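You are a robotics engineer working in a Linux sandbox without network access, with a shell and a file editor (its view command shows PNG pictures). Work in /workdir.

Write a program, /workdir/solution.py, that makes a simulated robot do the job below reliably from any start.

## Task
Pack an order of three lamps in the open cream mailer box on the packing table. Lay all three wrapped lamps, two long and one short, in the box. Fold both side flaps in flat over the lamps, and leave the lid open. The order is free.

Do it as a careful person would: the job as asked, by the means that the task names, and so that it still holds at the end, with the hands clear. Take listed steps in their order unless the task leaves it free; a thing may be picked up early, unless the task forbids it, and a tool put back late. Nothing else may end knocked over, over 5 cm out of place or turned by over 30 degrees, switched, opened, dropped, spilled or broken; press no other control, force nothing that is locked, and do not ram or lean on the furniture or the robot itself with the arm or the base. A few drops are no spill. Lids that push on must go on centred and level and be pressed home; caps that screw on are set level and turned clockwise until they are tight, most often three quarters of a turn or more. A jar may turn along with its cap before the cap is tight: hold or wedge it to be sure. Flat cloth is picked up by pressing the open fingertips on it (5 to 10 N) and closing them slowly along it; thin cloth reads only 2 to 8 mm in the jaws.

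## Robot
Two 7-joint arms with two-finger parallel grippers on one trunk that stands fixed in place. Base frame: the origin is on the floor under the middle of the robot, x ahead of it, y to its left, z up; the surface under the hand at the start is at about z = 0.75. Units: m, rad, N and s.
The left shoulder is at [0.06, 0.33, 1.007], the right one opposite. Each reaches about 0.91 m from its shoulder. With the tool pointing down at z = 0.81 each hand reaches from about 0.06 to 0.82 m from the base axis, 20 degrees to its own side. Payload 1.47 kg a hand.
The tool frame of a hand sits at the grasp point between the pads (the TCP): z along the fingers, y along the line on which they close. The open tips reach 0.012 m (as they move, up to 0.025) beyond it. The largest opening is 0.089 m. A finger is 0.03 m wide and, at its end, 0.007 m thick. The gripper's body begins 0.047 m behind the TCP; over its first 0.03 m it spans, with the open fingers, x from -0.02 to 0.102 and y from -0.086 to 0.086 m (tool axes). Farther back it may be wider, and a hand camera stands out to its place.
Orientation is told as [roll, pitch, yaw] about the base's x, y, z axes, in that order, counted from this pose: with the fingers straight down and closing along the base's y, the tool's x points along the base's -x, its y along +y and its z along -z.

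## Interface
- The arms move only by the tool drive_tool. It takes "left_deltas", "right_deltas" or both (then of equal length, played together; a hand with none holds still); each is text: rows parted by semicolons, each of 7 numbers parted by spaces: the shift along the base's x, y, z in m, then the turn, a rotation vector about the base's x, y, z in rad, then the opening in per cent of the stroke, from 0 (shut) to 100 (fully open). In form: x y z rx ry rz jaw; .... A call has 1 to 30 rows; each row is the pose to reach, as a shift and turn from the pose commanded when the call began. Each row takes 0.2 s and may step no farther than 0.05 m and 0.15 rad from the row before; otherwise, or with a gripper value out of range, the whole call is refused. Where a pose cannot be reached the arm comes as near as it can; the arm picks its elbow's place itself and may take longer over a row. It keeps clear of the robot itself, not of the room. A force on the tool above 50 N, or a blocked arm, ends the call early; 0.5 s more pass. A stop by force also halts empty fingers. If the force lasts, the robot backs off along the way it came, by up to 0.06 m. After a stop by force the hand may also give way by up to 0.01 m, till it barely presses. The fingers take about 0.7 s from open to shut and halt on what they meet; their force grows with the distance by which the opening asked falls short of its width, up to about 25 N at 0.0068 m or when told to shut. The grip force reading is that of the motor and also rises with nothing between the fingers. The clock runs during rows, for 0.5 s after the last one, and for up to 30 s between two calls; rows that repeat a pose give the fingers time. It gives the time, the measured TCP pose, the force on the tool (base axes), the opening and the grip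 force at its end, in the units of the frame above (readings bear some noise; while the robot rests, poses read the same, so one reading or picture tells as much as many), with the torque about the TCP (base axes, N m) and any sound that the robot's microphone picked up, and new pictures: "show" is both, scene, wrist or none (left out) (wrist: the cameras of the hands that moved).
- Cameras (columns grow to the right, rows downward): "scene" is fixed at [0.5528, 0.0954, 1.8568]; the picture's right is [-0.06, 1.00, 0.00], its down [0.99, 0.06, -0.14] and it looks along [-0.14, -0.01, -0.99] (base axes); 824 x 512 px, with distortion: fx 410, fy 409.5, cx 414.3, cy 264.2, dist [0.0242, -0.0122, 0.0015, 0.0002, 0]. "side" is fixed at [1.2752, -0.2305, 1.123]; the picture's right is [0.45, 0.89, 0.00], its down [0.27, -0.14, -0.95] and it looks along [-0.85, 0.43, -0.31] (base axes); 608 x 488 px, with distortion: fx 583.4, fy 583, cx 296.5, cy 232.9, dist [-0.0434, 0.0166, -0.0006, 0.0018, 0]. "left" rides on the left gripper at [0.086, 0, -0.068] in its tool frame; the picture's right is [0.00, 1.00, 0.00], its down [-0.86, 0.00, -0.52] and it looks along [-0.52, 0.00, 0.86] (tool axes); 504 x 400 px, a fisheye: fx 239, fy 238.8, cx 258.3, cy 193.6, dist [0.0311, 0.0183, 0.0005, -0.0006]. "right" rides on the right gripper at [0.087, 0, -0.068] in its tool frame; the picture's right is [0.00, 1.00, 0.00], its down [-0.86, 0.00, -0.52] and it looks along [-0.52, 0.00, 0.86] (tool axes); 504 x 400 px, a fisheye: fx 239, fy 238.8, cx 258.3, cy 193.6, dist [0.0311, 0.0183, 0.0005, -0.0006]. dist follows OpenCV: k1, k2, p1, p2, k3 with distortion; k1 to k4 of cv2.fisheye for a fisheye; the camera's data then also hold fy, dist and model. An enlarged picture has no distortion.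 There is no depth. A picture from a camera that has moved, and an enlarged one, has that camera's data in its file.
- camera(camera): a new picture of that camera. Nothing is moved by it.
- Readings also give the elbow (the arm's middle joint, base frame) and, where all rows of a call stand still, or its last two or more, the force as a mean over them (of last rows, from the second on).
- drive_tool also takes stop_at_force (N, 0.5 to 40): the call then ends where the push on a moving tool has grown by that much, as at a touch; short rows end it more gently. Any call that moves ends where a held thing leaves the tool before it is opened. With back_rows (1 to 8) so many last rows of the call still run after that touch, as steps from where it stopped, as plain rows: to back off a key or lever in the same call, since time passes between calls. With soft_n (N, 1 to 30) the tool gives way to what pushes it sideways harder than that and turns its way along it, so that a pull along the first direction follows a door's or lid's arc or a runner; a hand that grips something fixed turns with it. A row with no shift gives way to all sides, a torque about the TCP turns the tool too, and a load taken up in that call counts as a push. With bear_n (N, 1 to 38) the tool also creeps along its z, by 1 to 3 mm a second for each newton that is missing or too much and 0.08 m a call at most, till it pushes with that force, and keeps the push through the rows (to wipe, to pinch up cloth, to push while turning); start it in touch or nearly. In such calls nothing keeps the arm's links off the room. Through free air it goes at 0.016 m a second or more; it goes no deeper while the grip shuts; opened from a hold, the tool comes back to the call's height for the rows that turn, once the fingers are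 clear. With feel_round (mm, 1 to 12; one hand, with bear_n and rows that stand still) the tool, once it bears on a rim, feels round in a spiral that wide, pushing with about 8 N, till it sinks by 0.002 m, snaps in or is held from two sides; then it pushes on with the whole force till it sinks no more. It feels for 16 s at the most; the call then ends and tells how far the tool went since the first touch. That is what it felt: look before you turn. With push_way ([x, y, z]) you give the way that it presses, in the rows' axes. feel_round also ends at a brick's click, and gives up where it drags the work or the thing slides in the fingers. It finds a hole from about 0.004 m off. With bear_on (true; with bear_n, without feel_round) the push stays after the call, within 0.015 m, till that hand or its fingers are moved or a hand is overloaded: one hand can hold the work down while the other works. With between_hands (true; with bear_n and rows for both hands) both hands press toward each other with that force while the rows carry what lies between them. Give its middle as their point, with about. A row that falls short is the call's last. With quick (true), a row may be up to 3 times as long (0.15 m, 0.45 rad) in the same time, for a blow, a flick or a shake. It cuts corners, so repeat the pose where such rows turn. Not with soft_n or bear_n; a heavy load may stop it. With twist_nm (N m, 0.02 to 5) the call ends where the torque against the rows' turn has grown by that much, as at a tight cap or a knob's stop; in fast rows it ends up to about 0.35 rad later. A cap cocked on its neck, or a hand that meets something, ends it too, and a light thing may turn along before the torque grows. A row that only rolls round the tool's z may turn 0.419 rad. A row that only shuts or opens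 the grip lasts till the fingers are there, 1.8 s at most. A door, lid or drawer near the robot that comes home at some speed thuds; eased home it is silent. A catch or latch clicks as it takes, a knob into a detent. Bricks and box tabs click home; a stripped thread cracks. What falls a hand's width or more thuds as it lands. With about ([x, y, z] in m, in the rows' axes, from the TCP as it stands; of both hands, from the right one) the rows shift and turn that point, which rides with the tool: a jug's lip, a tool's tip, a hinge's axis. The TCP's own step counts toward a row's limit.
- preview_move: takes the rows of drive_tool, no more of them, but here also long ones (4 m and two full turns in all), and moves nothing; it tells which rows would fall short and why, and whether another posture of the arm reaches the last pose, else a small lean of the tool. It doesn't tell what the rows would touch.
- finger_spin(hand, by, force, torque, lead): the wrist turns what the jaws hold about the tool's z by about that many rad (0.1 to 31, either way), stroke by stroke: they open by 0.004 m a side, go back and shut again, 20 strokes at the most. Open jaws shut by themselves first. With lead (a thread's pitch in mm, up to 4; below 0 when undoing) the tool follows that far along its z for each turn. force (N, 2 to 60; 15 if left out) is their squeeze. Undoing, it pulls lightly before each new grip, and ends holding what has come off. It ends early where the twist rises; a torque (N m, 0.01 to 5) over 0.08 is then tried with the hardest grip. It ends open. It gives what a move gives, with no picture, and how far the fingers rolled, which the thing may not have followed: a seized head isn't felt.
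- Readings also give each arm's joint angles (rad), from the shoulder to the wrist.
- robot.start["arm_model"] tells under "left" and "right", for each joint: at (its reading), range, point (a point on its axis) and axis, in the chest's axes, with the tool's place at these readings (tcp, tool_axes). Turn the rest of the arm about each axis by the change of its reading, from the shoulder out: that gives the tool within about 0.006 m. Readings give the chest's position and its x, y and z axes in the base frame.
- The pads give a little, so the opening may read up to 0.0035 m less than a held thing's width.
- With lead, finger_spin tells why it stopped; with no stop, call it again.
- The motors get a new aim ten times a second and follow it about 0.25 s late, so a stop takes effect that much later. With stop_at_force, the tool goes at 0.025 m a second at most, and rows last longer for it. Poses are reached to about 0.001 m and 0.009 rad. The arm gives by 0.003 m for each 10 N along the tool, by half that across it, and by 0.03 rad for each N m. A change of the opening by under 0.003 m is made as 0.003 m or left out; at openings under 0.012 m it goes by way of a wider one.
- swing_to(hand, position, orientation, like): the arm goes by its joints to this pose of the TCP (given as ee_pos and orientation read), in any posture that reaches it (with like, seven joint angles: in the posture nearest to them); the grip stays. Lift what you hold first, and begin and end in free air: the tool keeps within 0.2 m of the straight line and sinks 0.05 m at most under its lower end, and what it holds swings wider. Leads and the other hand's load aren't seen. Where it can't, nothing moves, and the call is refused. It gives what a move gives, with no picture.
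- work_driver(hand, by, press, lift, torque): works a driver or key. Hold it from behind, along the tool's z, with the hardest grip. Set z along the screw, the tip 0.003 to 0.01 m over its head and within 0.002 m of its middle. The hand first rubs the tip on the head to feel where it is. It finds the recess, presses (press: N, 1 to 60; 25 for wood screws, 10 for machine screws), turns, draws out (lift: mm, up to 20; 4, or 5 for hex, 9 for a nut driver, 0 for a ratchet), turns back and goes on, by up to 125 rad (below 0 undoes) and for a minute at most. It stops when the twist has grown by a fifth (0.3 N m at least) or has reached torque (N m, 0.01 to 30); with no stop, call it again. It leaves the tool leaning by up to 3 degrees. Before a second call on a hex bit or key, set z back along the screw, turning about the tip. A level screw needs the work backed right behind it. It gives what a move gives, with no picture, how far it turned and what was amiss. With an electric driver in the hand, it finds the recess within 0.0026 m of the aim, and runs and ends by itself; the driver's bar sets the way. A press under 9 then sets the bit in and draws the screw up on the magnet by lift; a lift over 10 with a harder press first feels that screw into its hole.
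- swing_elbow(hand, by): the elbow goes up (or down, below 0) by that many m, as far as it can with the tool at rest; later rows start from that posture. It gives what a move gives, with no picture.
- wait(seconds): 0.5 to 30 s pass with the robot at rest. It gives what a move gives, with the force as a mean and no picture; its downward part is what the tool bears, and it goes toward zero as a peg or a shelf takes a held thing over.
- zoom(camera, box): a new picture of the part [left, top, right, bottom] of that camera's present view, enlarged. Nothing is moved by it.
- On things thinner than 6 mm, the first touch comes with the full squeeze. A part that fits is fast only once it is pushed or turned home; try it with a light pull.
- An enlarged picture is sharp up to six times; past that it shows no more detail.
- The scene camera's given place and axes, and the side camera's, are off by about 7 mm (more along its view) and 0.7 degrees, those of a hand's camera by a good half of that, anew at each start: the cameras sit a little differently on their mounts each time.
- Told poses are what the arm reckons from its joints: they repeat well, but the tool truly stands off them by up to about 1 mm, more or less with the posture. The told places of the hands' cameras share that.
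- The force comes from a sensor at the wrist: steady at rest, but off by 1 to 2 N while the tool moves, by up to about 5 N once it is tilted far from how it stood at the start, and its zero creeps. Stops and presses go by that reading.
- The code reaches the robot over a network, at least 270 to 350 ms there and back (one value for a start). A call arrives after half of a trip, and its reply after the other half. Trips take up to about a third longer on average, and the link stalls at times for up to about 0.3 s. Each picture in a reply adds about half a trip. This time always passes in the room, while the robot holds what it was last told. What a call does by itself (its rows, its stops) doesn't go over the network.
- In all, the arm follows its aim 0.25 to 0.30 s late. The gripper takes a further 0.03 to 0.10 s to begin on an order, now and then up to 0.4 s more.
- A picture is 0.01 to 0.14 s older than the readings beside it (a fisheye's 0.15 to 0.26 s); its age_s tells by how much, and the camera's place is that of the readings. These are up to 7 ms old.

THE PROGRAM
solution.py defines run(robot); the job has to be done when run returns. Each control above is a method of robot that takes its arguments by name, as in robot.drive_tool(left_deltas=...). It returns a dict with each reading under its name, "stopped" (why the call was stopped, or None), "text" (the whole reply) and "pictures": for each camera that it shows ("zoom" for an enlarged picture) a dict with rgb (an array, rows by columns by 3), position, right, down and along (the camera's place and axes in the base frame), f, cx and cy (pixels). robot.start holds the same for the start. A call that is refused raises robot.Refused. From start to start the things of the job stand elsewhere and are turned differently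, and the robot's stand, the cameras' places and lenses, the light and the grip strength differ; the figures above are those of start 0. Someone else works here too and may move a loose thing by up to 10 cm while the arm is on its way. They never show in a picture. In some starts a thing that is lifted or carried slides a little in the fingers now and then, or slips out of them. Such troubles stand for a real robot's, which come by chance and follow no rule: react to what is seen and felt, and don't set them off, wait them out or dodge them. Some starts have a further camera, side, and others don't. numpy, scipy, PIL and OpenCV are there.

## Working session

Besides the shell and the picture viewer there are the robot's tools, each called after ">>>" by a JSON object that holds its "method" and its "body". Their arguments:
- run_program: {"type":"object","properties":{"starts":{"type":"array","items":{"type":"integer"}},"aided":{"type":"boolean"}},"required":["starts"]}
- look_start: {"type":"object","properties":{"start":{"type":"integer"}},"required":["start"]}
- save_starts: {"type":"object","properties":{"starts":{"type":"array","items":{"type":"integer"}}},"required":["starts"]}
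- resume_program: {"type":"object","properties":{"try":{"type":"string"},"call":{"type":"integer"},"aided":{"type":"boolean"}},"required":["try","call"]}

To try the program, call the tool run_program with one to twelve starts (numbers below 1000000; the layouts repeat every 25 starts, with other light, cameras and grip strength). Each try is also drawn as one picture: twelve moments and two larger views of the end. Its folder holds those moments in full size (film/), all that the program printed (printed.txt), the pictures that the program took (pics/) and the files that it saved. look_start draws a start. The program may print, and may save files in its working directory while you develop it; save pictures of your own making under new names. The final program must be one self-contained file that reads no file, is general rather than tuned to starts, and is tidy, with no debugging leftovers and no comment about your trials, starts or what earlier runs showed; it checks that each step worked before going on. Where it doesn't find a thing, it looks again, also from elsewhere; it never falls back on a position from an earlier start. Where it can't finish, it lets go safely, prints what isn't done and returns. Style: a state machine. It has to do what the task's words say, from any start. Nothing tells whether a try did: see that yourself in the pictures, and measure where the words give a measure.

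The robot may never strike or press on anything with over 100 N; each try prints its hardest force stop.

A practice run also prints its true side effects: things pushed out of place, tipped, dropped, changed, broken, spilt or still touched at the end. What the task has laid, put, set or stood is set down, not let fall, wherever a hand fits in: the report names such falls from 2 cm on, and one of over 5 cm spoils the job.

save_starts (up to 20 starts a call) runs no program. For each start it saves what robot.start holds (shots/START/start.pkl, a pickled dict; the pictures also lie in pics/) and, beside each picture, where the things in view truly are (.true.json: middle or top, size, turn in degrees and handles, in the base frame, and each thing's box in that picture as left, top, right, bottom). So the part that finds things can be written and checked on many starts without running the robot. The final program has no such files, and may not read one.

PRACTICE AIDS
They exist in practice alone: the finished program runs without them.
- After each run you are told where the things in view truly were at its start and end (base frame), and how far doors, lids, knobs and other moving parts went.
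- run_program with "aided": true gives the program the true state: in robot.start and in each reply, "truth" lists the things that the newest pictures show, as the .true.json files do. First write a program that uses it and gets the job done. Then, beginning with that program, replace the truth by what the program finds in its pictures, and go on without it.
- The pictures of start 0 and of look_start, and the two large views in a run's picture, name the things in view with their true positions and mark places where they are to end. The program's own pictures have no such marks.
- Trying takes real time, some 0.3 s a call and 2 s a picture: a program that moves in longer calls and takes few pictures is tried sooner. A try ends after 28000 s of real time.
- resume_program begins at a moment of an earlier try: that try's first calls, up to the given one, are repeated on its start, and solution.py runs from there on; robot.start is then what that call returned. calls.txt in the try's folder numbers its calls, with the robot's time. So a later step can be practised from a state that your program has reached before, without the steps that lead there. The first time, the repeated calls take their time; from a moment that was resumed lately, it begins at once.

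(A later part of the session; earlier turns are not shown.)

```bash
cd /workdir; ls runs | tail -20; wc -l dev/src/*; cat dev/src/p6_job.py
```

```text
016_start0
016_start1
016_start11
016_start12
016_start13
016_start14
016_start15
016_start4
016_start6
016_start7
016_start8
016_start9
017_start0
017_start1
017_start13
017_start14
017_start17
017_start18
017_start19
017_start20
  129 dev/src/p1_base.py
  221 dev/src/p2_arm.py
  189 dev/src/p3_things.py
  432 dev/src/p4_vision.py
  304 dev/src/p5_plan.py
  418 dev/src/p6_job.py
 1693 total
# --------------------------------------------------------------------------- the job

class State(Enum):
    START = auto()
    SURVEY = auto()         # look the whole table over
    CHOOSE = auto()         # decide on the next step from what is known
    SLIDE = auto()          # bring the box within reach or off a lamp, or put it back
    PICK = auto()
    LAY = auto()            # the held lamp into the box
    STAGE = auto()          # the held lamp onto the table, for a better grasp
    NUDGE = auto()          # a lamp in the box to the wall, to make room
    FOLD = auto()
    RECOVER = auto()
    GIVE_UP = auto()
    DONE = auto()


class Packer:
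    """The state machine.  Each state is the method of its name, which returns the next state."""

    MOST_STEPS, MOST_SETBACKS = 160, 14

    def __init__(self, robot):
        self.robot = robot
        self.arms = [Arm(robot, name) for name in ("left", "right")]
        self.cameras = {arm: Camera(robot.start["pictures"][arm.name]) for arm in self.arms}
        self.table = self.scene = None
        self.home = None                                # where the box would stand if the hands had not moved it
        self.kind = self.side = self.station = None     # what the chosen step is about
        self.stroke = None                              # the one that is under way
        self.laid = {}                                  # the lamps set down in the box, and their nudges since
        self.trouble, self.setbacks = None, Counter()
        self.surveys = 0
        self.fresh = False                              # nothing was touched since the last survey
        self.box_touched = False                        # a hand has been at the box since it was last seen

    def run(self):
        state = State.START
        for _ in range(self.MOST_STEPS):
            self.stroke = None
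            try:
                state = getattr(self, state.name.lower())()
            except (Setback, self.robot.Refused) as trouble:
                print(f"{state.name.lower()}: {trouble}")
                if self.stroke:
                    self.stroke.arm.failed.append(self.stroke)
                self.trouble = trouble
                self.setbacks[state] += 1
                state = State.RECOVER if sum(self.setbacks.values()) < self.MOST_SETBACKS else State.GIVE_UP
            if state is State.DONE:
                return
        self.give_up()

    # ---- states

    def start(self):
        for arm in sorted(self.arms, key=lambda arm: arm.side * arm.point[1]):
            arm.park()
        return State.SURVEY

    def survey(self):
        aside = (0, 25 * DEG, -25 * DEG)[self.surveys % 3]      # each survey looks from elsewhere
        self.surveys += 1
        views = []
        for arm in self.arms:
            for point, axes in (([0.40, arm.side * 0.28, 1.10], tool_axes(aside, 18 * DEG)),
                                ([0.56, arm.side * 0.18, 1.10], tool_axes(aside - arm.side * 80 * DEG, 25 * DEG))):
                self.go(arm, np.array(point), axes)
                views.append(self.snap(arm))
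        if not self.table:
            self.table = find_table(views)
            for view in views:
                view.keep_to(self.table)
        box = find_box(views, self.scene.box if self.scene else Box(0.0, 0.0, 0.0))
        if box_match(views, box) < 0.6:
            raise Setback("the box is not to be seen")
        for arm, spin in itertools.product(reversed(self.arms), (-80 * DEG, 80 * DEG)):
            pose = viewpoint(arm, box.to_world([0, 0.05, RIM]), arm.side * spin + aside, abs(aside))
            if pose:
                with suppress(self.robot.Refused):
                    self.go(arm, *pose)
                    views.append(self.snap(arm))
        box = self.read_box(views, find_box(views, box))
        self.see_box(box)
        self.scene = self.read_scene(views, box)
        self.fresh = True
        for kind in self.missing():
            raise Setback(f"the {kind.name} is not to be seen")
        return State.CHOOSE

    def choose(self):
        arm = self.holder()
        if arm:
            regrasp = self.trouble and self.setbacks[State.LAY] > 1
            return State.STAGE if regrasp or not plan_lay(self.scene, arm, arm.load) else State.LAY
        if self.missing():
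            return State.SURVEY
        self.trouble = self.station = None
        for lamp in self.scene.packed():        # one that has fallen in is taken up and laid properly
            if lamp.kind not in self.laid and easy(plan_direct(self.scene, self.arms, lamp), 12.0):
                self.kind = lamp.kind
                return State.PICK
        return self.choose_packing() if self.scene.loose() else self.choose_closing()

    def choose_packing(self):
        scene = self.scene
        self.station, in_the_way = plan_station(scene, self.arms)
        if self.station is not scene.box and not in_the_way:
            return State.SLIDE
        self.station = self.station if in_the_way else None
        amiss = [lamp for lamp in scene.loose() if scene.box.bears(lamp)]
        for lamp, side in self.off_the_walls():
            if not amiss and self.laid.get(lamp.kind, 0) < 2 and plan_nudge(scene, self.arms, lamp, side):
                self.kind, self.side = lamp.kind, side
                return State.NUDGE
            amiss.append(lamp)
        for candidates in (amiss, in_the_way, scene.loose()):
            costs = {lamp.kind: stroke.cost + KINDS.index(lamp.kind)
                     for lamp in candidates if (stroke := self.plan_pick(lamp))}
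            if costs:
                self.kind = min(costs, key=costs.get)
                return State.PICK
        raise Setback("no lamp can be grasped")

    def choose_closing(self):
        box = self.scene.box
        standing = [side for side in SIDES if box.flap(side) > FLAT]
        if self.out_of_place():
            self.station = self.home
            pinch, handle = self.plan_slide()
            if pinch:
                standing.remove(handle)
                if not standing:
                    return State.SLIDE
        if standing:
            self.side = min(standing, key=lambda side: box.flap_sheet(side).centre[0])
            return State.FOLD
        if not self.fresh:
            return State.SURVEY
        for arm in self.arms:
            arm.park()
        return self.report()

    def slide(self):
        pinch = self.approach(lambda: self.plan_slide()[0])
        arm, box = pinch.arm, self.scene.box
        arm.creep(pinch.way)
        arm.set_jaw(0.0)
        point, axes = box.to_own(arm.point), box.axes.T @ arm.axes
        shift = self.station.shift_from(box)
        stages = [box.adjusted(share * shift) for share in np.linspace(0, 1, 25)]
        try:
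            if not arm.drive([(stage.to_world(point), stage.axes @ axes) for stage in stages], stop_at_force=12):
                raise Setback("the box does not slide")
        finally:
            turned = arm.axes @ axes.T
            x, y, _ = arm.point - turned @ point
            self.scene = self.scene.with_box(replace(box, x=x, y=y, yaw=np.arctan2(turned[1, 0], turned[0, 0])))
            arm.set_jaw(pinch.opening)
            arm.line(arm.point + turned @ box.axes.T @ (pinch.way[0] - pinch.way[1]), step=0.015)
        self.withdraw(arm)
        return State.CHOOSE

    def pick(self):
        grasp = self.approach(lambda: self.plan_pick(self.lamp(self.kind)))
        arm = grasp.arm
        arm.creep(grasp.way)
        self.look(arm)
        held = self.lamp(self.kind).seen_from(arm.point, arm.axes)
        if abs(held.centre[0]) > 0.04 or abs(held.centre[1]) > 0.012:
            raise Setback(f"the {self.kind.name} is not between the fingers")
        if not arm.grip(self.kind.width):
            raise Setback(f"the {self.kind.name} was not gripped")
        lamp = self.squared_in_jaws(held).placed(*arm.measured())
        arm.load = trace_lamp(self.snap(arm), lamp, self.scene.box).seen_from(*arm.measured())
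        self.scene = self.scene.without(self.kind)
        self.laid.pop(self.kind, None)
        self.withdraw(arm)
        return State.STAGE if self.station else State.CHOOSE

    def lay(self):
        arm = self.holder()
        kind = arm.load.kind
        self.set_down(self.approach(lambda: plan_lay(self.scene, arm, arm.load)))
        self.laid[kind] = 0
        self.withdraw(arm)
        if self.lamp(kind) not in self.scene.packed():
            raise Setback(f"the {kind.name} does not lie well in the box")
        return State.CHOOSE

    def stage(self):
        arm = self.holder()
        self.set_down(self.approach(lambda: plan_stage(self.scene, self.arms, arm, self.station or self.scene.box)))
        self.withdraw(arm)
        return State.CHOOSE

    def nudge(self):
        stroke = self.approach(lambda: plan_nudge(self.scene, self.arms, self.lamp(self.kind), self.side))
        arm, box, lamp = stroke.arm, self.scene.box, self.lamp(self.kind)
        arm.creep(stroke.way[0])
        arm.feel(stroke.way[1], force=5.0, step=0.004)
        arm.line(arm.point + 0.006 * unit(stroke.way[0] - stroke.way[1]))
        x, _, z = box.to_own(lamp.centre)
        at_wall = box.to_world([x, self.side * (INNER_Y - lamp.half[1]), z])
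        self.scene = self.scene.with_lamp(Lamp(self.kind, at_wall, box.axes))
        self.laid[self.kind] = self.laid.get(self.kind, 0) + 1
        self.withdraw(arm)
        return State.CHOOSE

    def fold(self):
        stroke = self.approach(lambda: plan_fold(self.scene, self.arms, self.side))
        arm = stroke.arm
        arm.creep(stroke.way[0])
        arm.creep(stroke.way[1:-1], force=6.0)
        arm.touch_down(stroke.way[-1])
        self.scene = replace(self.scene, box=self.scene.box.with_flap(self.side, 0.0))
        self.withdraw(arm)
        return State.CHOOSE

    def recover(self):
        for arm in self.arms:
            if arm.load and not (arm.holding() or arm.grip(arm.jaw - 0.008)):
                print(f"The {arm.load.kind.name} has slipped out of the {arm.name} hand.")
                arm.load = None
            if not arm.load and 0 < arm.jaw < KINDS[0].width:       # let go of a lamp that is only half gripped
                arm.set_jaw(max(arm.width, LAMP_HEIGHT) + LET_GO)
            arm.rise()
        self.station = None
        return State.CHOOSE if isinstance(self.trouble, Rethink) else State.SURVEY

    def give_up(self):
        for step in (self.recover, self.put_load_down, self.put_box_back, *(arm.park for arm in self.arms)):
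            with suppress(Setback, self.robot.Refused):
                step()
        return self.report()

    def put_load_down(self):
        arm = self.holder()
        if arm:
            with suppress(Setback, self.robot.Refused):
                stroke = plan_stage(self.scene, [], arm, self.scene.box)
                if stroke:
                    self.go(arm, at_height(stroke.way[0], TRAVEL), stroke.axes)
            arm.feel(at_height(arm.point, TABLE + 0.02), step=0.003)
            arm.load = None
            arm.set_jaw(arm.width + 2 * LET_GO)

    def put_box_back(self):
        if self.scene and self.out_of_place():
            self.station = self.home
            self.slide()

    def report(self):
        packed = [lamp.kind for lamp in self.scene.packed()] if self.scene else []
        undone = [f"the {kind.name} is not in the box" for kind in KINDS if kind not in packed]
        if not self.scene or max(self.scene.box.flaps) > FLAT:
            undone.append("the side flaps are not both folded in")
        if self.scene and self.out_of_place(0.04):
            undone.append("the box is not back in its place")
        if undone or not self.fresh:
            print("Not done: " + ("; ".join(undone) or "the last check") + ".")
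        else:
            print("All three lamps lie in the box, both side flaps are folded in, and the lid is open.")
        return State.DONE

    # ---- decisions

    def holder(self):
        return next((arm for arm in self.arms if arm.load), None)

    def missing(self):
        known = [*self.scene.lamps, *(arm.load.kind for arm in self.arms if arm.load)]
        return [kind for kind in KINDS if kind not in known]

    def out_of_place(self, allowed=0.022):
        shift = self.scene.box.shift_from(self.home)
        return norm(shift[:2]) + 0.1 * abs(shift[2]) > allowed

    def off_the_walls(self):
        """The packed lamps that have to make room, each with the side that it is to go to."""
        box, packed = self.scene.box, self.scene.packed()
        sides = (-1, 1)
        if len(packed) == 1:            # the nearer wall, or else the one away from the robot
            sides = (1 if box.to_own(packed[0].centre)[1] + 0.02 * box.axes[0, 1] > 0 else -1,)
        return [(lamp, side) for lamp, side in zip(packed, sides)
                if side * box.to_own(lamp.centre)[1] + lamp.half[1] < INNER_Y - 0.009]

    def plan_pick(self, lamp):
        """A grasp that leads straight to the box, unless a much safer one is to be had."""
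        anyhow = plan_any_grasp(self.scene, self.arms, lamp)
        return cheapest([plan_direct(self.scene, self.arms, lamp), anyhow and replace(anyhow, cost=anyhow.cost + 7)])

    def plan_slide(self):
        """The best pinch for sliding the box to its station, and the flap that it takes."""
        pinches = {plan_pinch(self.scene, self.arms, self.station, side): side for side in SIDES}
        return cheapest(pinches), pinches[cheapest(pinches)]

    @staticmethod
    def squared_in_jaws(held):
        """The closing jaws centre a lamp and turn it along their pads."""
        normal = np.sign(held.axes[1, 1]) * np.eye(3)[1]
        return Lamp(held.kind, held.centre * [1, 0, 1], rotation(np.cross(held.axes[:, 1], normal)) @ held.axes)

    # ---- moves

    def go(self, arm, point, axes):
        for other in self.arms:
            if other is not arm:
                other.park()
        arm.travel(point, axes)

    def approach(self, plan):
        """Come down over a stroke's first point by stages, looking and planning anew at each."""
        self.fresh, stroke = False, plan()
        if not stroke:
            raise Setback("there is no safe way to do this")
        for _ in range(7):
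            arm, steps = stroke.arm, stroke.arm.way_up(stroke.way[0])
            if not arm.load:
                arm.jaw = stroke.opening
            aligned = norm(turn_between(arm.axes, stroke.axes)) < 13 * DEG
            if aligned and norm(steps[arm.GATE] - arm.point) < 0.02:
                arm.line(steps[arm.GATE], stroke.axes)
                self.stroke = stroke
                self.box_touched |= clearance([PALM], stroke.way, stroke.axes, self.scene.box.sheets(), 1).min() < 0.08
                return stroke
            if aligned and norm(steps[arm.HOVER] - arm.point) < 0.04:
                arm.line(steps[[arm.HOVER, arm.GATE]], stroke.axes, step=0.02)
            else:
                self.go(arm, steps[arm.HOVER], stroke.axes)
            self.look(arm)
            stroke = plan()
            if not stroke:
                raise Rethink("from close by, there is no safe way to do this")
        raise Setback("the plan keeps changing")

    def set_down(self, stroke):
        arm = stroke.arm
        arm.touch_down(stroke.way[0])
        lamp, arm.load = arm.load.placed(arm.point, arm.axes), None
        arm.set_jaw(max(stroke.opening, arm.width + LET_GO))
        self.scene = self.scene.with_lamp(laid_flat(lamp, self.scene.box))

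    def withdraw(self, arm):
        arm.rise()
        self.look(arm)

    # ---- looking

    def snap(self, arm):
        """A view from that hand.  A lamp in its jaws is measured, and then left out of the view."""
        picture = self.robot.camera(camera=arm.name)["pictures"][arm.name]
        view = View(self.cameras[arm], picture, arm.measured(), arm.width)
        if self.table:
            view.keep_to(self.table)
        if arm.load:
            if not arm.holding():
                raise Setback(f"the {arm.name} hand is empty")
            lamp = follow_held(view, arm.load.placed(*arm.measured()), self.scene.box, self.scene.lamps.values())
            arm.load = lamp.seen_from(*arm.measured())
            view.cover_lamp(lamp)
        return view

    def look(self, arm):
        """Bring up to date what this hand has close before it, and search for what has gone from its place."""
        view, box = self.snap(arm), self.scene.box
        if view.shows(box) and norm(view.eye - box.origin) < 0.45:
            box = fit_box([view], box, (24, 12, 6, 3), hinges=0.03)
            if box_match([view], box) < 0.8:
                box = find_box([view], self.scene.box)
                if not view.shows(box) or box_match([view], box) < 0.88:
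                    raise Setback("the box is not as it was")
            self.see_box(box)
        for kind, lamp in self.scene.lamps.items():
            if in_good_view(view, lamp, box):
                lamp = fit_lamp([view], lamp, box)
                if lamp_gone([view], lamp, box):
                    print(f"The {kind.name} is not where it was.")
                    self.scene = self.scene.without(kind)
                else:
                    self.scene = self.scene.with_lamp(lamp)

    def see_box(self, box):
        """Take note of where the box is.  If someone else has moved it, that is its place now."""
        if not self.scene:
            self.scene, self.home = Scene(box, {}, self.table, []), box
        shift = box.shift_from(self.scene.box)
        if not self.box_touched and norm(shift[:2]) > 0.015:
            self.home = self.home.adjusted(shift)
        self.scene, self.box_touched = self.scene.with_box(box), False

    def lamp(self, kind):
        if kind not in self.scene.lamps:
            raise Setback(f"the {kind.name} has to be found again")
        return self.scene.lamps[kind]

    def read_box(self, views, box):
        box = fit_box(views, read_flaps(views, box), hinges=0.1)
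        if any(view.shows(box) and box_match([view], box) < 0.7 for view in views):
            raise Setback("the pictures of the box do not agree")
        if not self.scene:
            learn_cream(views, box)
        return fit_box(views, box, (12, 8, 5, 3, 3), hinges=0.03, calibrate=not self.scene)

    def read_scene(self, views, box):
        scene = Scene(box, {}, self.table, find_bin(views))
        if min(box.flaps) < 45 * DEG:       # under a folded flap, the packed lamps show only in part
            scene = replace(scene, lamps={lamp.kind: lamp for lamp in self.scene.packed()
                                          if not lamp_gone(views, lamp, box, least=0.3)})
        known = [*scene.lamps, *(arm.load.kind for arm in self.arms if arm.load)]
        for lamp in find_lamps(views, [kind for kind in KINDS if kind not in known], box, scene.table, scene.fixtures):
            scene = scene.with_lamp(lamp)
        clutter = find_clutter(views, box, scene.table, scene.obstacles() + box.sheets())
        return replace(scene, fixtures=scene.fixtures + clutter)


def run(robot):
    Packer(robot).run()
```

```bash
cd /workdir; cat dev/src/p5_plan.py
```

```text
# --------------------------------------------------------------------------- planning

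TIP_GAP = 0.006                 # between the fingertips and what a lamp lies on
LET_GO = 0.008                  # how much wider than a lamp the jaws open to leave it
SHUT_HALF = 0.013               # half the thickness of the shut fingers
PINCH_OPENING = 0.04
FLAT = 10 * DEG
PITCHES = np.array([10, 20, 30]) * DEG


@dataclass(frozen=True, eq=False)
class Scene:
    """What is known about the table.  A lamp in a hand is not part of it."""
    box: Box
    lamps: dict
    table: Block
    fixtures: list

    def obstacles(self, flaps=SIDES, give=0.0):
        """Everything on the table as blocks; lamps may be brushed aside by `give`."""
        lamps = [block.grown(-give) for lamp in self.lamps.values() for block in lamp.blocks()]
        return self.box.blocks(flaps) + self.fixtures + lamps

    def with_lamp(self, lamp):
        return replace(self, lamps={**self.lamps, lamp.kind: lamp})

    def without(self, kind):
        return replace(self, lamps={other: lamp for other, lamp in self.lamps.items() if other != kind})

    def with_box(self, box):
        """The scene with the box elsewhere; the lamps in it go along."""
        old = self.box
        carried = {kind: lamp.seen_from(old.origin, old.axes).placed(box.origin, box.axes)
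                   for kind, lamp in self.lamps.items() if old.surrounds(lamp.centre)}
        return replace(self, box=box, lamps={**self.lamps, **carried})

    def on_table(self, points):
        offsets = (points - self.table.centre) @ self.table.axes
        return bool(np.all(np.abs(offsets[..., :2]) < self.table.half[:2] - 0.05))

    def packed(self):
        """The lamps that lie well in the box, from its front wall to its lid."""
        low = [lamp for lamp in self.lamps.values() if self.box.surrounds(lamp.spine(share=0.9))
               and lamp.spine()[:, 2].max() < TABLE + RIM - LAMP_HEIGHT / 2]
        if len(low) < len(KINDS):       # one that lies askew leaves no room for the others
            low = [lamp for lamp in low if abs(wrap(lamp.yaw - self.box.yaw, np.pi)) < 35 * DEG]
        return sorted(low, key=lambda lamp: self.box.to_own(lamp.centre)[1])

    def loose(self):
        packed = self.packed()
        return [lamp for lamp in self.lamps.values() if lamp not in packed]

    def lane(self):
        """The middle and the width of the widest free strip in the box."""
        bounds = [-INNER_Y]
        for lamp in self.packed():
            bounds.extend(np.sort(self.box.to_own(lamp.spine(share=0.5))[:, 1]) + [-lamp.half[1], lamp.half[1]])
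        low, high = max(np.reshape([*bounds, INNER_Y], (-1, 2)), key=np.diff)
        return (low + high) / 2, high - low


@dataclass(frozen=True, eq=False)
class Stroke:
    """A piece of work: the hand comes down to the first point of `way` and leaves from the last."""
    arm: Arm
    axes: np.ndarray
    way: np.ndarray
    opening: float
    cost: float


def cheapest(options):
    return min(filter(None, options), key=lambda stroke: stroke.cost, default=None)


def easy(stroke, limit):
    return bool(stroke) and stroke.cost < limit


def feasible(arm, ways, frames, opening, costs, obstacles, load=None, least=0.002):
    """Those of the candidates that are in reach and touch nothing, the best first."""
    ends = [ways[:, 0], ways[:, -1]][:ways.shape[1]]
    paths = np.concatenate([ways, *map(arm.way_up, ends)], axis=1)
    reached, wrists = arm.posture(paths, frames[:, None])
    index = np.flatnonzero(reached.all(axis=1))
    if not len(index):
        return []
    ample, count = 0.012, paths.shape[1]
    body = hand_blocks(opening) + (load.blocks() if load else [])
    gaps = np.minimum(clearance(body, paths[index], frames[index].repeat(count, axis=0), obstacles, ample),
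                      clearance([WRIST], wrists[index], np.eye(3), obstacles, ample)).reshape(-1, count).min(axis=1)
    turns = Rotation.from_matrix(frames[index] @ arm.axes.T).magnitude()
    slack = np.minimum(arm.stretch - norm(wrists[index] - arm.shoulder).max(axis=1), ample)
    costs = costs[index] + 4 * (1 - gaps / ample) ** 2 + 2 * (1 - slack / ample) ** 2 + np.minimum(2 * turns, 0.3)
    for stroke in arm.failed:
        alike = norm(frames[index] - stroke.axes).sum(axis=1) + norm(ways[index, 0] - stroke.way[0]) / 0.05 < 0.15
        costs += 3 * alike
    return [Stroke(arm, frames[index[i]], ways[index[i]], opening, costs[i])
            for i in np.argsort(costs) if gaps[i] > least]


def low_fingers(spots, frames, opening, support):
    """TCPs that put the fingers' middle line through the spots and their tips just over the support."""
    along = frames[..., 2]
    tips = support + TIP_GAP + 0.016 * abs(frames[..., 2, 0]) + (opening / 2 + 0.007) * abs(frames[..., 2, 1])
    return spots + along * ((tips - spots[..., 2]) / along[..., 2] - tip_reach(opening))[..., None]


def grasps(scene, arm, lamp):
    """Ways to take the lamp across its middle, the best first."""
    others = scene.without(lamp.kind)
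    own = lamp.seen_from(lamp.centre, lamp.axes)
    lifted = clearance(own.blocks(), arm.way_up(lamp.centre), lamp.axes, scene.box.blocks() + scene.fixtures)
    if lifted.min() < (-0.003 if scene.box.surrounds(lamp.centre) else 0.004):
        return []
    sense, pitch, offset = combinations([0, np.pi], [-10 * DEG, 0, *PITCHES], np.arange(-2, 3) * 0.013)
    frames = tool_axes(lamp.yaw + sense, pitch)
    spots = lamp.centre + np.outer(offset, lamp.axes[:, 0])
    ways = low_fingers(spots, frames, lamp.kind.width, spots[:, 2] - LAMP_HEIGHT / 2)[:, None]
    costs = 2 * abs(pitch - 12 * DEG) + (offset / 0.018) ** 2 + max(0.0, 4 - lifted.min() / 0.005)
    return (feasible(arm, ways, frames, lamp.kind.width + 0.024, costs, others.obstacles())
            or feasible(arm, ways, frames, lamp.kind.width + 0.012, costs + 3, others.obstacles(), least=-0.002))


def set_downs(arm, held, centres, lamp_axes, costs, obstacles, least=0.002):
    frames = lamp_axes @ held.axes.T
    ways = (centres - frames @ held.centre)[:, None]
    return feasible(arm, ways, frames, held.kind.width + LET_GO, costs, obstacles, held, least)


def plan_lay(scene, arm, held):
    """Lay the held lamp along the widest free strip of the box."""
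    along, across, sense, roll = combinations([-0.012, 0, 0.012], [-0.012, -0.003, 0, 0.003, 0.012],
                                              [0, np.pi], np.array([-12, -6, 0, 6, 12]) * DEG)
    centres = scene.box.to_world(np.c_[along, across + scene.lane()[0], FLOOR + LAMP_HEIGHT / 2 + 0.01 * abs(roll)])
    costs = 20 * (abs(along) + abs(across)) + (roll / 0.18) ** 2
    return cheapest(set_downs(arm, held, centres, about(2, scene.box.yaw + sense) @ about(0, roll), costs,
                              scene.obstacles(), least=0.0))


def plan_direct(scene, arms, lamp):
    """A grasp from which the same hand can go on to lay the lamp in the box."""
    options = []
    for arm in arms:
        for grasp in grasps(scene, arm, lamp):
            if options and grasp.cost > cheapest(options).cost - 0.3 or len(options) > 7:
                break
            lay = plan_lay(scene.without(lamp.kind), arm, lamp.seen_from(grasp.way[0], grasp.axes))
            if lay:
                options.append(replace(grasp, cost=grasp.cost + lay.cost))
    return cheapest(options)


def plan_any_grasp(scene, arms, lamp):
    return cheapest(grasp for arm in arms for grasp in grasps(scene, arm, lamp))


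def plan_stage(scene, arms, arm, station):
    """Set the held lamp down where one of `arms` can take it to the box once that stands at `station`."""
    later = scene.with_box(station)
    x, y, yaw = combinations(np.arange(0.3, 0.62, 0.05), np.arange(-0.25, 0.42, 0.05), np.arange(12) * 30 * DEG)
    centres, frames = at_height(np.c_[x, y, x], TABLE + LAMP_HEIGHT / 2), about(2, yaw)
    column = Block(0.05 * UP, np.eye(3), arm.load.half + 0.05 * UP)
    room = clearance([column], centres, frames, scene.obstacles() + station.blocks(), 0.06)
    costs = np.hypot(x - 0.45, y) - 10 * room
    for i in np.argsort(costs)[:200]:
        lamp = Lamp(arm.load.kind, centres[i], frames[i])
        if room[i] > 0.02 and scene.on_table(lamp.spine()):
            stroke = cheapest(set_downs(arm, arm.load, centres[[i]], frames[[i]], costs[[i]], scene.obstacles()))
            if stroke and (not arms or plan_direct(replace(later, lamps={}), arms, lamp)):
                return stroke
    return None


def plan_nudge(scene, arms, lamp, side):
    """Push a lamp in the box to the wall on that side with the shut fingers, nearer the end that lags."""
    box, width = scene.box, lamp.kind.width
    skew = wrap(lamp.yaw - box.yaw, np.pi)
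    lagging = -side * np.clip(0.15 * skew, -0.04, 0.04)
    sense, pitch, roll, gap, lift, along = combinations(
        [0, np.pi], [*PITCHES, 38 * DEG], np.arange(-2, 3) * 10 * DEG, [0.008, 0.002, -0.006], [0.002, 0.009],
        [lagging] if abs(lagging) < 0.005 else [lagging, lagging / 2, 0])
    frames = tool_axes(box.yaw + sense, pitch, roll)
    spots = np.repeat((box.to_own(lamp.centre) + np.outer(along, heading(skew)))[:, None], 2, axis=1)
    spots[:, 0, 1] -= side * (width / 2 + SHUT_HALF + gap + 0.02 * abs(skew))
    spots[:, 1, 1] = side * (INNER_Y - width - SHUT_HALF)
    ways = low_fingers(box.to_world(spots), frames[:, None], 0.0, TABLE + FLOOR + lift[:, None])
    costs = (2 * abs(pitch - 12 * DEG) + (roll / 0.2) ** 2 + ((0.008 - gap) / 0.005) ** 2 + 30 * lift
             + ((along - lagging) / 0.02) ** 2)
    obstacles = scene.without(lamp.kind).obstacles(give=0.005)
    return cheapest(stroke for arm in arms for stroke in feasible(arm, ways, frames, 0.0, costs, obstacles))


def plan_fold(scene, arms, side):
    """Sweep a flap over with the shut fingers, at one of its ends, where it has no slot."""
    box, options = scene.box, []
    angles = np.linspace(box.flap(side) + 14 * DEG, 0, 9)
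    for arm in arms:
        end, lean, spin = combinations([-0.062, 0.062], np.arange(0, 51, 10) * DEG, np.arange(-2, 3) * 45 * DEG)
        hinges = np.c_[np.full_like(end, side * HINGE_X), end, np.full_like(end, HINGE_Z + WALL / 2)]
        bearing = arm.bearing(box.to_world(hinges))
        frames = rotation(lean[:, None] * heading(bearing - np.pi / 2)) @ tool_axes(bearing + spin)
        own = box.axes.T @ frames
        # The flap's top edge rests on the side of the fingers until it has passed their slant,
        # and from then on their leading corner rests on its face.
        slant = np.minimum(angles, np.arctan2(-own[:, 2, 2], side * own[:, 0, 2])[:, None])
        spoke = np.array([[-side, 0, 0], UP, [0, 0, 0]])
        contact = hinges[:, None] + (FLAP_LENGTH * heading(angles) - 0.018 * heading(slant)) @ spoke
        leading = np.clip(8 * heading(slant - np.pi / 2) @ spoke @ own, -1, 1) * [0.016, 0.008, 0]
        ways = box.to_world(contact - (leading + tip_reach(0.0) * UP) @ own.transpose(0, 2, 1))
        options += feasible(arm, ways, frames, 0.0, 2 * lean + 0.5 * abs(spin),
                            box.lid_sheets()[1:] + [box.flap_sheet(-side)] + scene.fixtures)[:1]
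    return cheapest(options)


def plan_pinch(scene, arms, target, side):
    """Take a standing flap by its top edge, such that the hand can slide the box to `target`."""
    box, card = scene.box, scene.box.flap_sheet(side)
    if not 70 * DEG < box.flap(side) < 135 * DEG:
        return None
    end, sense, pitch = combinations([-0.06, 0.06], SIDES, np.arange(-10, 41, 10) * DEG)
    across, outward, inward = card.axes.T
    frames = np.stack([np.outer(sense, across), np.outer(sense, inward), np.tile(-outward, (len(end), 1))], axis=-1)
    frames = frames @ about(1, pitch)
    grips = card.centre + np.outer(end, across) + (card.half[1] - 0.002) * outward
    ways = np.stack([grips + 0.045 * outward, grips], axis=1)
    carried = target.to_world(box.to_own(ways)), target.axes @ box.axes.T @ frames
    options = []
    for arm, i in itertools.product(arms, range(len(end))):
        costs = abs(pitch[[i]] - 10 * DEG)
        here = feasible(arm, ways[[i]], frames[[i]], PINCH_OPENING, costs, scene.obstacles([-side]))
        if here and feasible(arm, carried[0][[i]], carried[1][[i]], PINCH_OPENING, costs, scene.fixtures):
            options += here
    return cheapest(options)


def workable(scene, arms, limit):
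    """Whether the box can be filled and both its flaps folded where it stands."""
    empty, box = replace(scene, lamps={}), scene.box
    lamp = Lamp(KINDS[1], box.to_world([0, 0, FLOOR + LAMP_HEIGHT / 2]), box.axes)
    frames = tool_axes(box.yaw, PITCHES)
    holds = map(lamp.seen_from, low_fingers(lamp.centre, frames, lamp.kind.width, TABLE + FLOOR), frames)
    lays = (set_downs(arm, held, np.tile(lamp.centre, (3, 1)), about(2, box.yaw + sense) @ about(0, [-0.1, 0, 0.1]),
                      np.zeros(3), empty.obstacles()) for held in holds for arm in arms for sense in (0, np.pi))
    return (any(easy(cheapest(strokes), limit) for strokes in lays)
            and all(easy(plan_nudge(empty, arms, lamp, side), limit) for side in SIDES)
            and all(easy(plan_fold(empty, arms, side), limit) for side in SIDES))


def sweep_gaps(box, target, obstacles):
    """The box's distance from the obstacles, stage by stage on its way to `target`."""
    stages = [box.adjusted(share * target.shift_from(box)) for share in np.linspace(0, 1, 6)]
    return clearance(replace(box, x=0.0, y=0.0, yaw=0.0).blocks(), [stage.origin - TABLE * UP for stage in stages],
                     [stage.axes for stage in stages], obstacles)


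def slides_freely(box, target, obstacles):
    gaps = sweep_gaps(box, target, obstacles)
    return gaps.min() > min(0.01, gaps[0] - 0.001)


def plan_station(scene, arms):
    """The nearest place for the box at which it can be worked on and covers no lamp.

    Returns that place and the lamps that have to be cleared out of the way first.
    """
    def graspable(box, lamp, limit):
        return easy(plan_any_grasp(replace(scene, box=box, lamps={}, fixtures=[]), arms, lamp), limit)

    box = scene.box
    outside = [lamp for lamp in scene.loose() if not box.surrounds(lamp.centre)]
    covered = [lamp for lamp in outside if not graspable(box, lamp, 5.0)]
    if not covered and workable(scene, arms, 4.0):
        return box, []
    shifts = np.transpose(combinations(np.arange(-10, 4) * 0.02, np.arange(-6, 7) * 0.02, np.arange(-2, 3) * 0.2))
    costs = norm(shifts[:, :2]) + 0.15 * abs(shifts[:, 2])
    best, best_cost = (box, []), np.inf
    for i in np.argsort(costs)[1:]:
        if costs[i] > best_cost:
            break
        target = box.adjusted(shifts[i])
        short = box.adjusted(shifts[i] * (1 - 0.008 / costs[i]))        # it may not get quite there
        if (slides_freely(box, target, scene.fixtures + [b for lamp in covered for b in lamp.blocks()])
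                and all(graspable(short, lamp, 1.5) for lamp in covered)
                and workable(scene.with_box(short), arms, 2.7)):
            in_the_way = [lamp for lamp in outside
                          if not (slides_freely(box, target, lamp.blocks()) and graspable(target, lamp, 2.5))]
            if costs[i] + 0.03 * len(in_the_way) < best_cost:
                best, best_cost = (target, in_the_way), costs[i] + 0.03 * len(in_the_way)
    return best


def viewpoint(arm, target, spin, least_lean):
    """A hand pose whose camera looks down at the target from close by."""
    bearing, leans = arm.bearing(target), np.arange(least_lean, 66 * DEG, 5 * DEG)
    frames = rotation(np.outer(leans, heading(bearing - np.pi / 2))) @ tool_axes(bearing + spin, 20 * DEG)
    for distance in (0.30, 0.38, 0.46):
        points = target - frames @ ([0.086, 0, -0.068] + distance * np.array([-0.34, 0, 0.94]))
        usable = np.flatnonzero(arm.reaches(points, frames) & (points[:, 2] > TRAVEL))
        if len(usable):
            return points[usable[0]], frames[usable[0]]
    return None
```

```bash
cd /workdir; cat dev/dbg.py; cat dev/lg.sh; grep -n -i -m5 "nudge" runs/017_start1/log.txt
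```

```text
# ======== debug tail
import pickle as _pk, time as _time, traceback as _tb
np.set_printoptions(precision=1, suppress=True, linewidth=200)
class _Spy:
    def __init__(s, r): s.r=r; s.start=r.start; s.Refused=r.Refused; s.truth=[]; s.pic=None; s.clock=0; s.f=open('log.txt','w'); s.n=0
    def log(s,*a): print(*a,file=s.f,flush=True)
    def __getattr__(s,k):
        def call(**kw):
            o=getattr(s.r,k)(**kw); s.n+=1; s.clock=o.get('clock',s.clock)
            if k=='camera': s.truth=o.get('truth') or []; s.pic=o['pictures'][kw['camera']]
            else:
                h=kw.get('hand') or ('left' if 'left_deltas' in kw else 'right')
                s.log('      .',s.n,k[0],'t%.1f'%s.clock,h[0],o[h+'_ee_pos'],'F',o[h+'_contact_force'],'w',o[h+'_grip_width'],o[h+'_finger_force'],'q',np.array(o[h+'_joint angles']))
                if o['stopped'] or o.get('heard'): s.log('    !',s.n,o['stopped'],o.get('heard',''),o[h+'_contact_force'])
            return o
        return call
def _terr(p,truth):
    out=[]; T={t['name']:t for t in truth if 'top' not in t}; sc=p.scene
    if not sc: return ''
    r,l=T.get('mailer box right flap'),T.get('mailer box left flap')
    if r and l:
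        a,b=np.array(r['pivot']),np.array(l['pivot']); tb=Box(*((a+b)/2)[:2],np.arctan2(*(a-b)[1::-1]))
        out.append(f"box{sc.box.shift_from(tb)*[1e3,1e3,57]} true {r['now']},{l['now']}")
    L=dict(sc.lamps); h=p.holder()
    if h: L[h.load.kind]=h.load.placed(*h.measured())
    for t in truth:
        if 'lamp' in t['name']:
            k=min(KINDS,key=lambda k:abs(k.length-max(t['size'])))
            if k in L: out.append(f"{k.name[:5]}{np.r_[(L[k].centre-t['centre'])@L[k].axes*1e3,wrap(L[k].yaw-(t['yaw']+90)*DEG,np.pi)/DEG].round().astype(int)}"+(f"t{t.get('tilt')}" if t.get('tilt') else ''))
    return ' '.join(out)
def _own(p):
    sc=p.scene
    if not sc: return ''
    b=sc.box; h=p.holder()
    return f"B({b.x:.3f},{b.y:.3f},{b.yaw/DEG:.1f}) f{np.array([*b.flaps,b.lid])/DEG} "+' '.join(f"{l.kind.name[:5]}{np.r_[b.to_own(l.centre)*1e3,wrap(l.yaw-b.yaw,np.pi)/DEG].round().astype(int)}" for l in sc.lamps.values() if b.surrounds(l.centre))+(f" held{np.r_[h.load.centre*1e3,np.arctan(h.load.axes[2,0]/h.load.axes[0,0])/DEG]}" if h else '')
class _P(Packer):
    shots=[]
    def snap(s,arm):
        rec=dict(n=s.robot.n+1,arm=arm.name,tool=arm.measured(),w=arm.width,mount=s.cameras[arm].mount,cream=s.cameras[arm].cream,load=arm.load and (KINDS.index(arm.load.kind),arm.load.centre,arm.load.axes,arm.load.traced),
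                 box=s.scene and tuple(vars(s.scene.box)[k] for k in('x','y','yaw','flaps','lid')),lamps=s.scene and [(KINDS.index(k),l.centre,l.axes) for k,l in s.scene.lamps.items()],fix=s.scene and [(b.centre,b.axes,b.half) for b in [s.scene.table]+s.scene.fixtures],survey=s.surveys,state=s.now)
        try: s.view=super().snap(arm); return s.view
        finally: rec.update(pic={k:v for k,v in s.robot.pic.items()},truth=s.robot.truth); s.shots.append(rec)
    def look(s,arm,*a,**k):
        try: return super().look(arm,*a,**k)
        finally: s.robot.log('   look',s.robot.n,arm.name[0],'z%.3f'%(arm.point[2]-TABLE),'m%.2f'%box_match([s.view],s.scene.box),_own(s),'|',_terr(s,s.robot.truth))
    def approach(s,*a,**k):
        st=super().approach(*a,**k); Q=st.axes
        s.robot.log(f"   stroke {st.arm.name} p{np.arcsin(Q[2,0])/DEG:.0f} r{np.arcsin(Q[2,1])/DEG:.0f} c{st.cost:.1f} o{st.opening:.3f}",st.way[-1]*1e3); return st
def _wrap(name):
    def f(s):
        s.now=name
        try: r=getattr(Packer,name)(s)
        except Exception as e: s.robot.log('SETBACK',name,s.robot.n,repr(e)); raise
        if name=='survey': s.robot.log('   surveyed',_own(s),'|',_terr(s,s.robot.truth),'fix',[b.centre[:2]*100 for b in s.scene.fixtures])
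        if r is not State.CHOOSE: s.robot.log(r.name,s.robot.n,'t%.0f'%s.robot.clock,s.kind and s.kind.name,s.side,'slid',s.scene and s.scene.box.shift_from(s.home)*[1e3,1e3,57])
        return r
    return f
for _s in State:
    if hasattr(Packer,_s.name.lower()): setattr(_P,_s.name.lower(),_wrap(_s.name.lower()))
def run(robot):
    p=_P(_Spy(robot))
    try: p.run()
    finally: _pk.dump(p.shots,open('shots.pkl','wb'))
#!/bin/bash
# lg.sh RUN from to [all]: log lines between call numbers
awk -v a=$2 -v b=$3 '{n=0; for(i=1;i<=3;i++) if($i ~ /^[0-9]+$/){n=$i;break}; if(n) c=n; if(c>=a&&c<=b) print}' /workdir/runs/$1/log.txt | ( [ -n "$4" ] && cat || grep -v '^      \.' ) | sed 's/; the commanded.*got//; s/the force on the tool changed by as much as was asked/F/; s/  */ /g' | cut -c1-260
58:NUDGE 57 t132 thick long lamp -1 slid [-119.7   -0.5    0.3]
76:SETBACK nudge 74 Setback('the plan keeps changing')
91:NUDGE 94 t207 thick long lamp -1 slid [-119.9   -0.9    0.2]
109:SETBACK nudge 111 Setback('the plan keeps changing')
124:NUDGE 131 t292 thick long lamp -1 slid [-119.8   -1.3    0.1]
```

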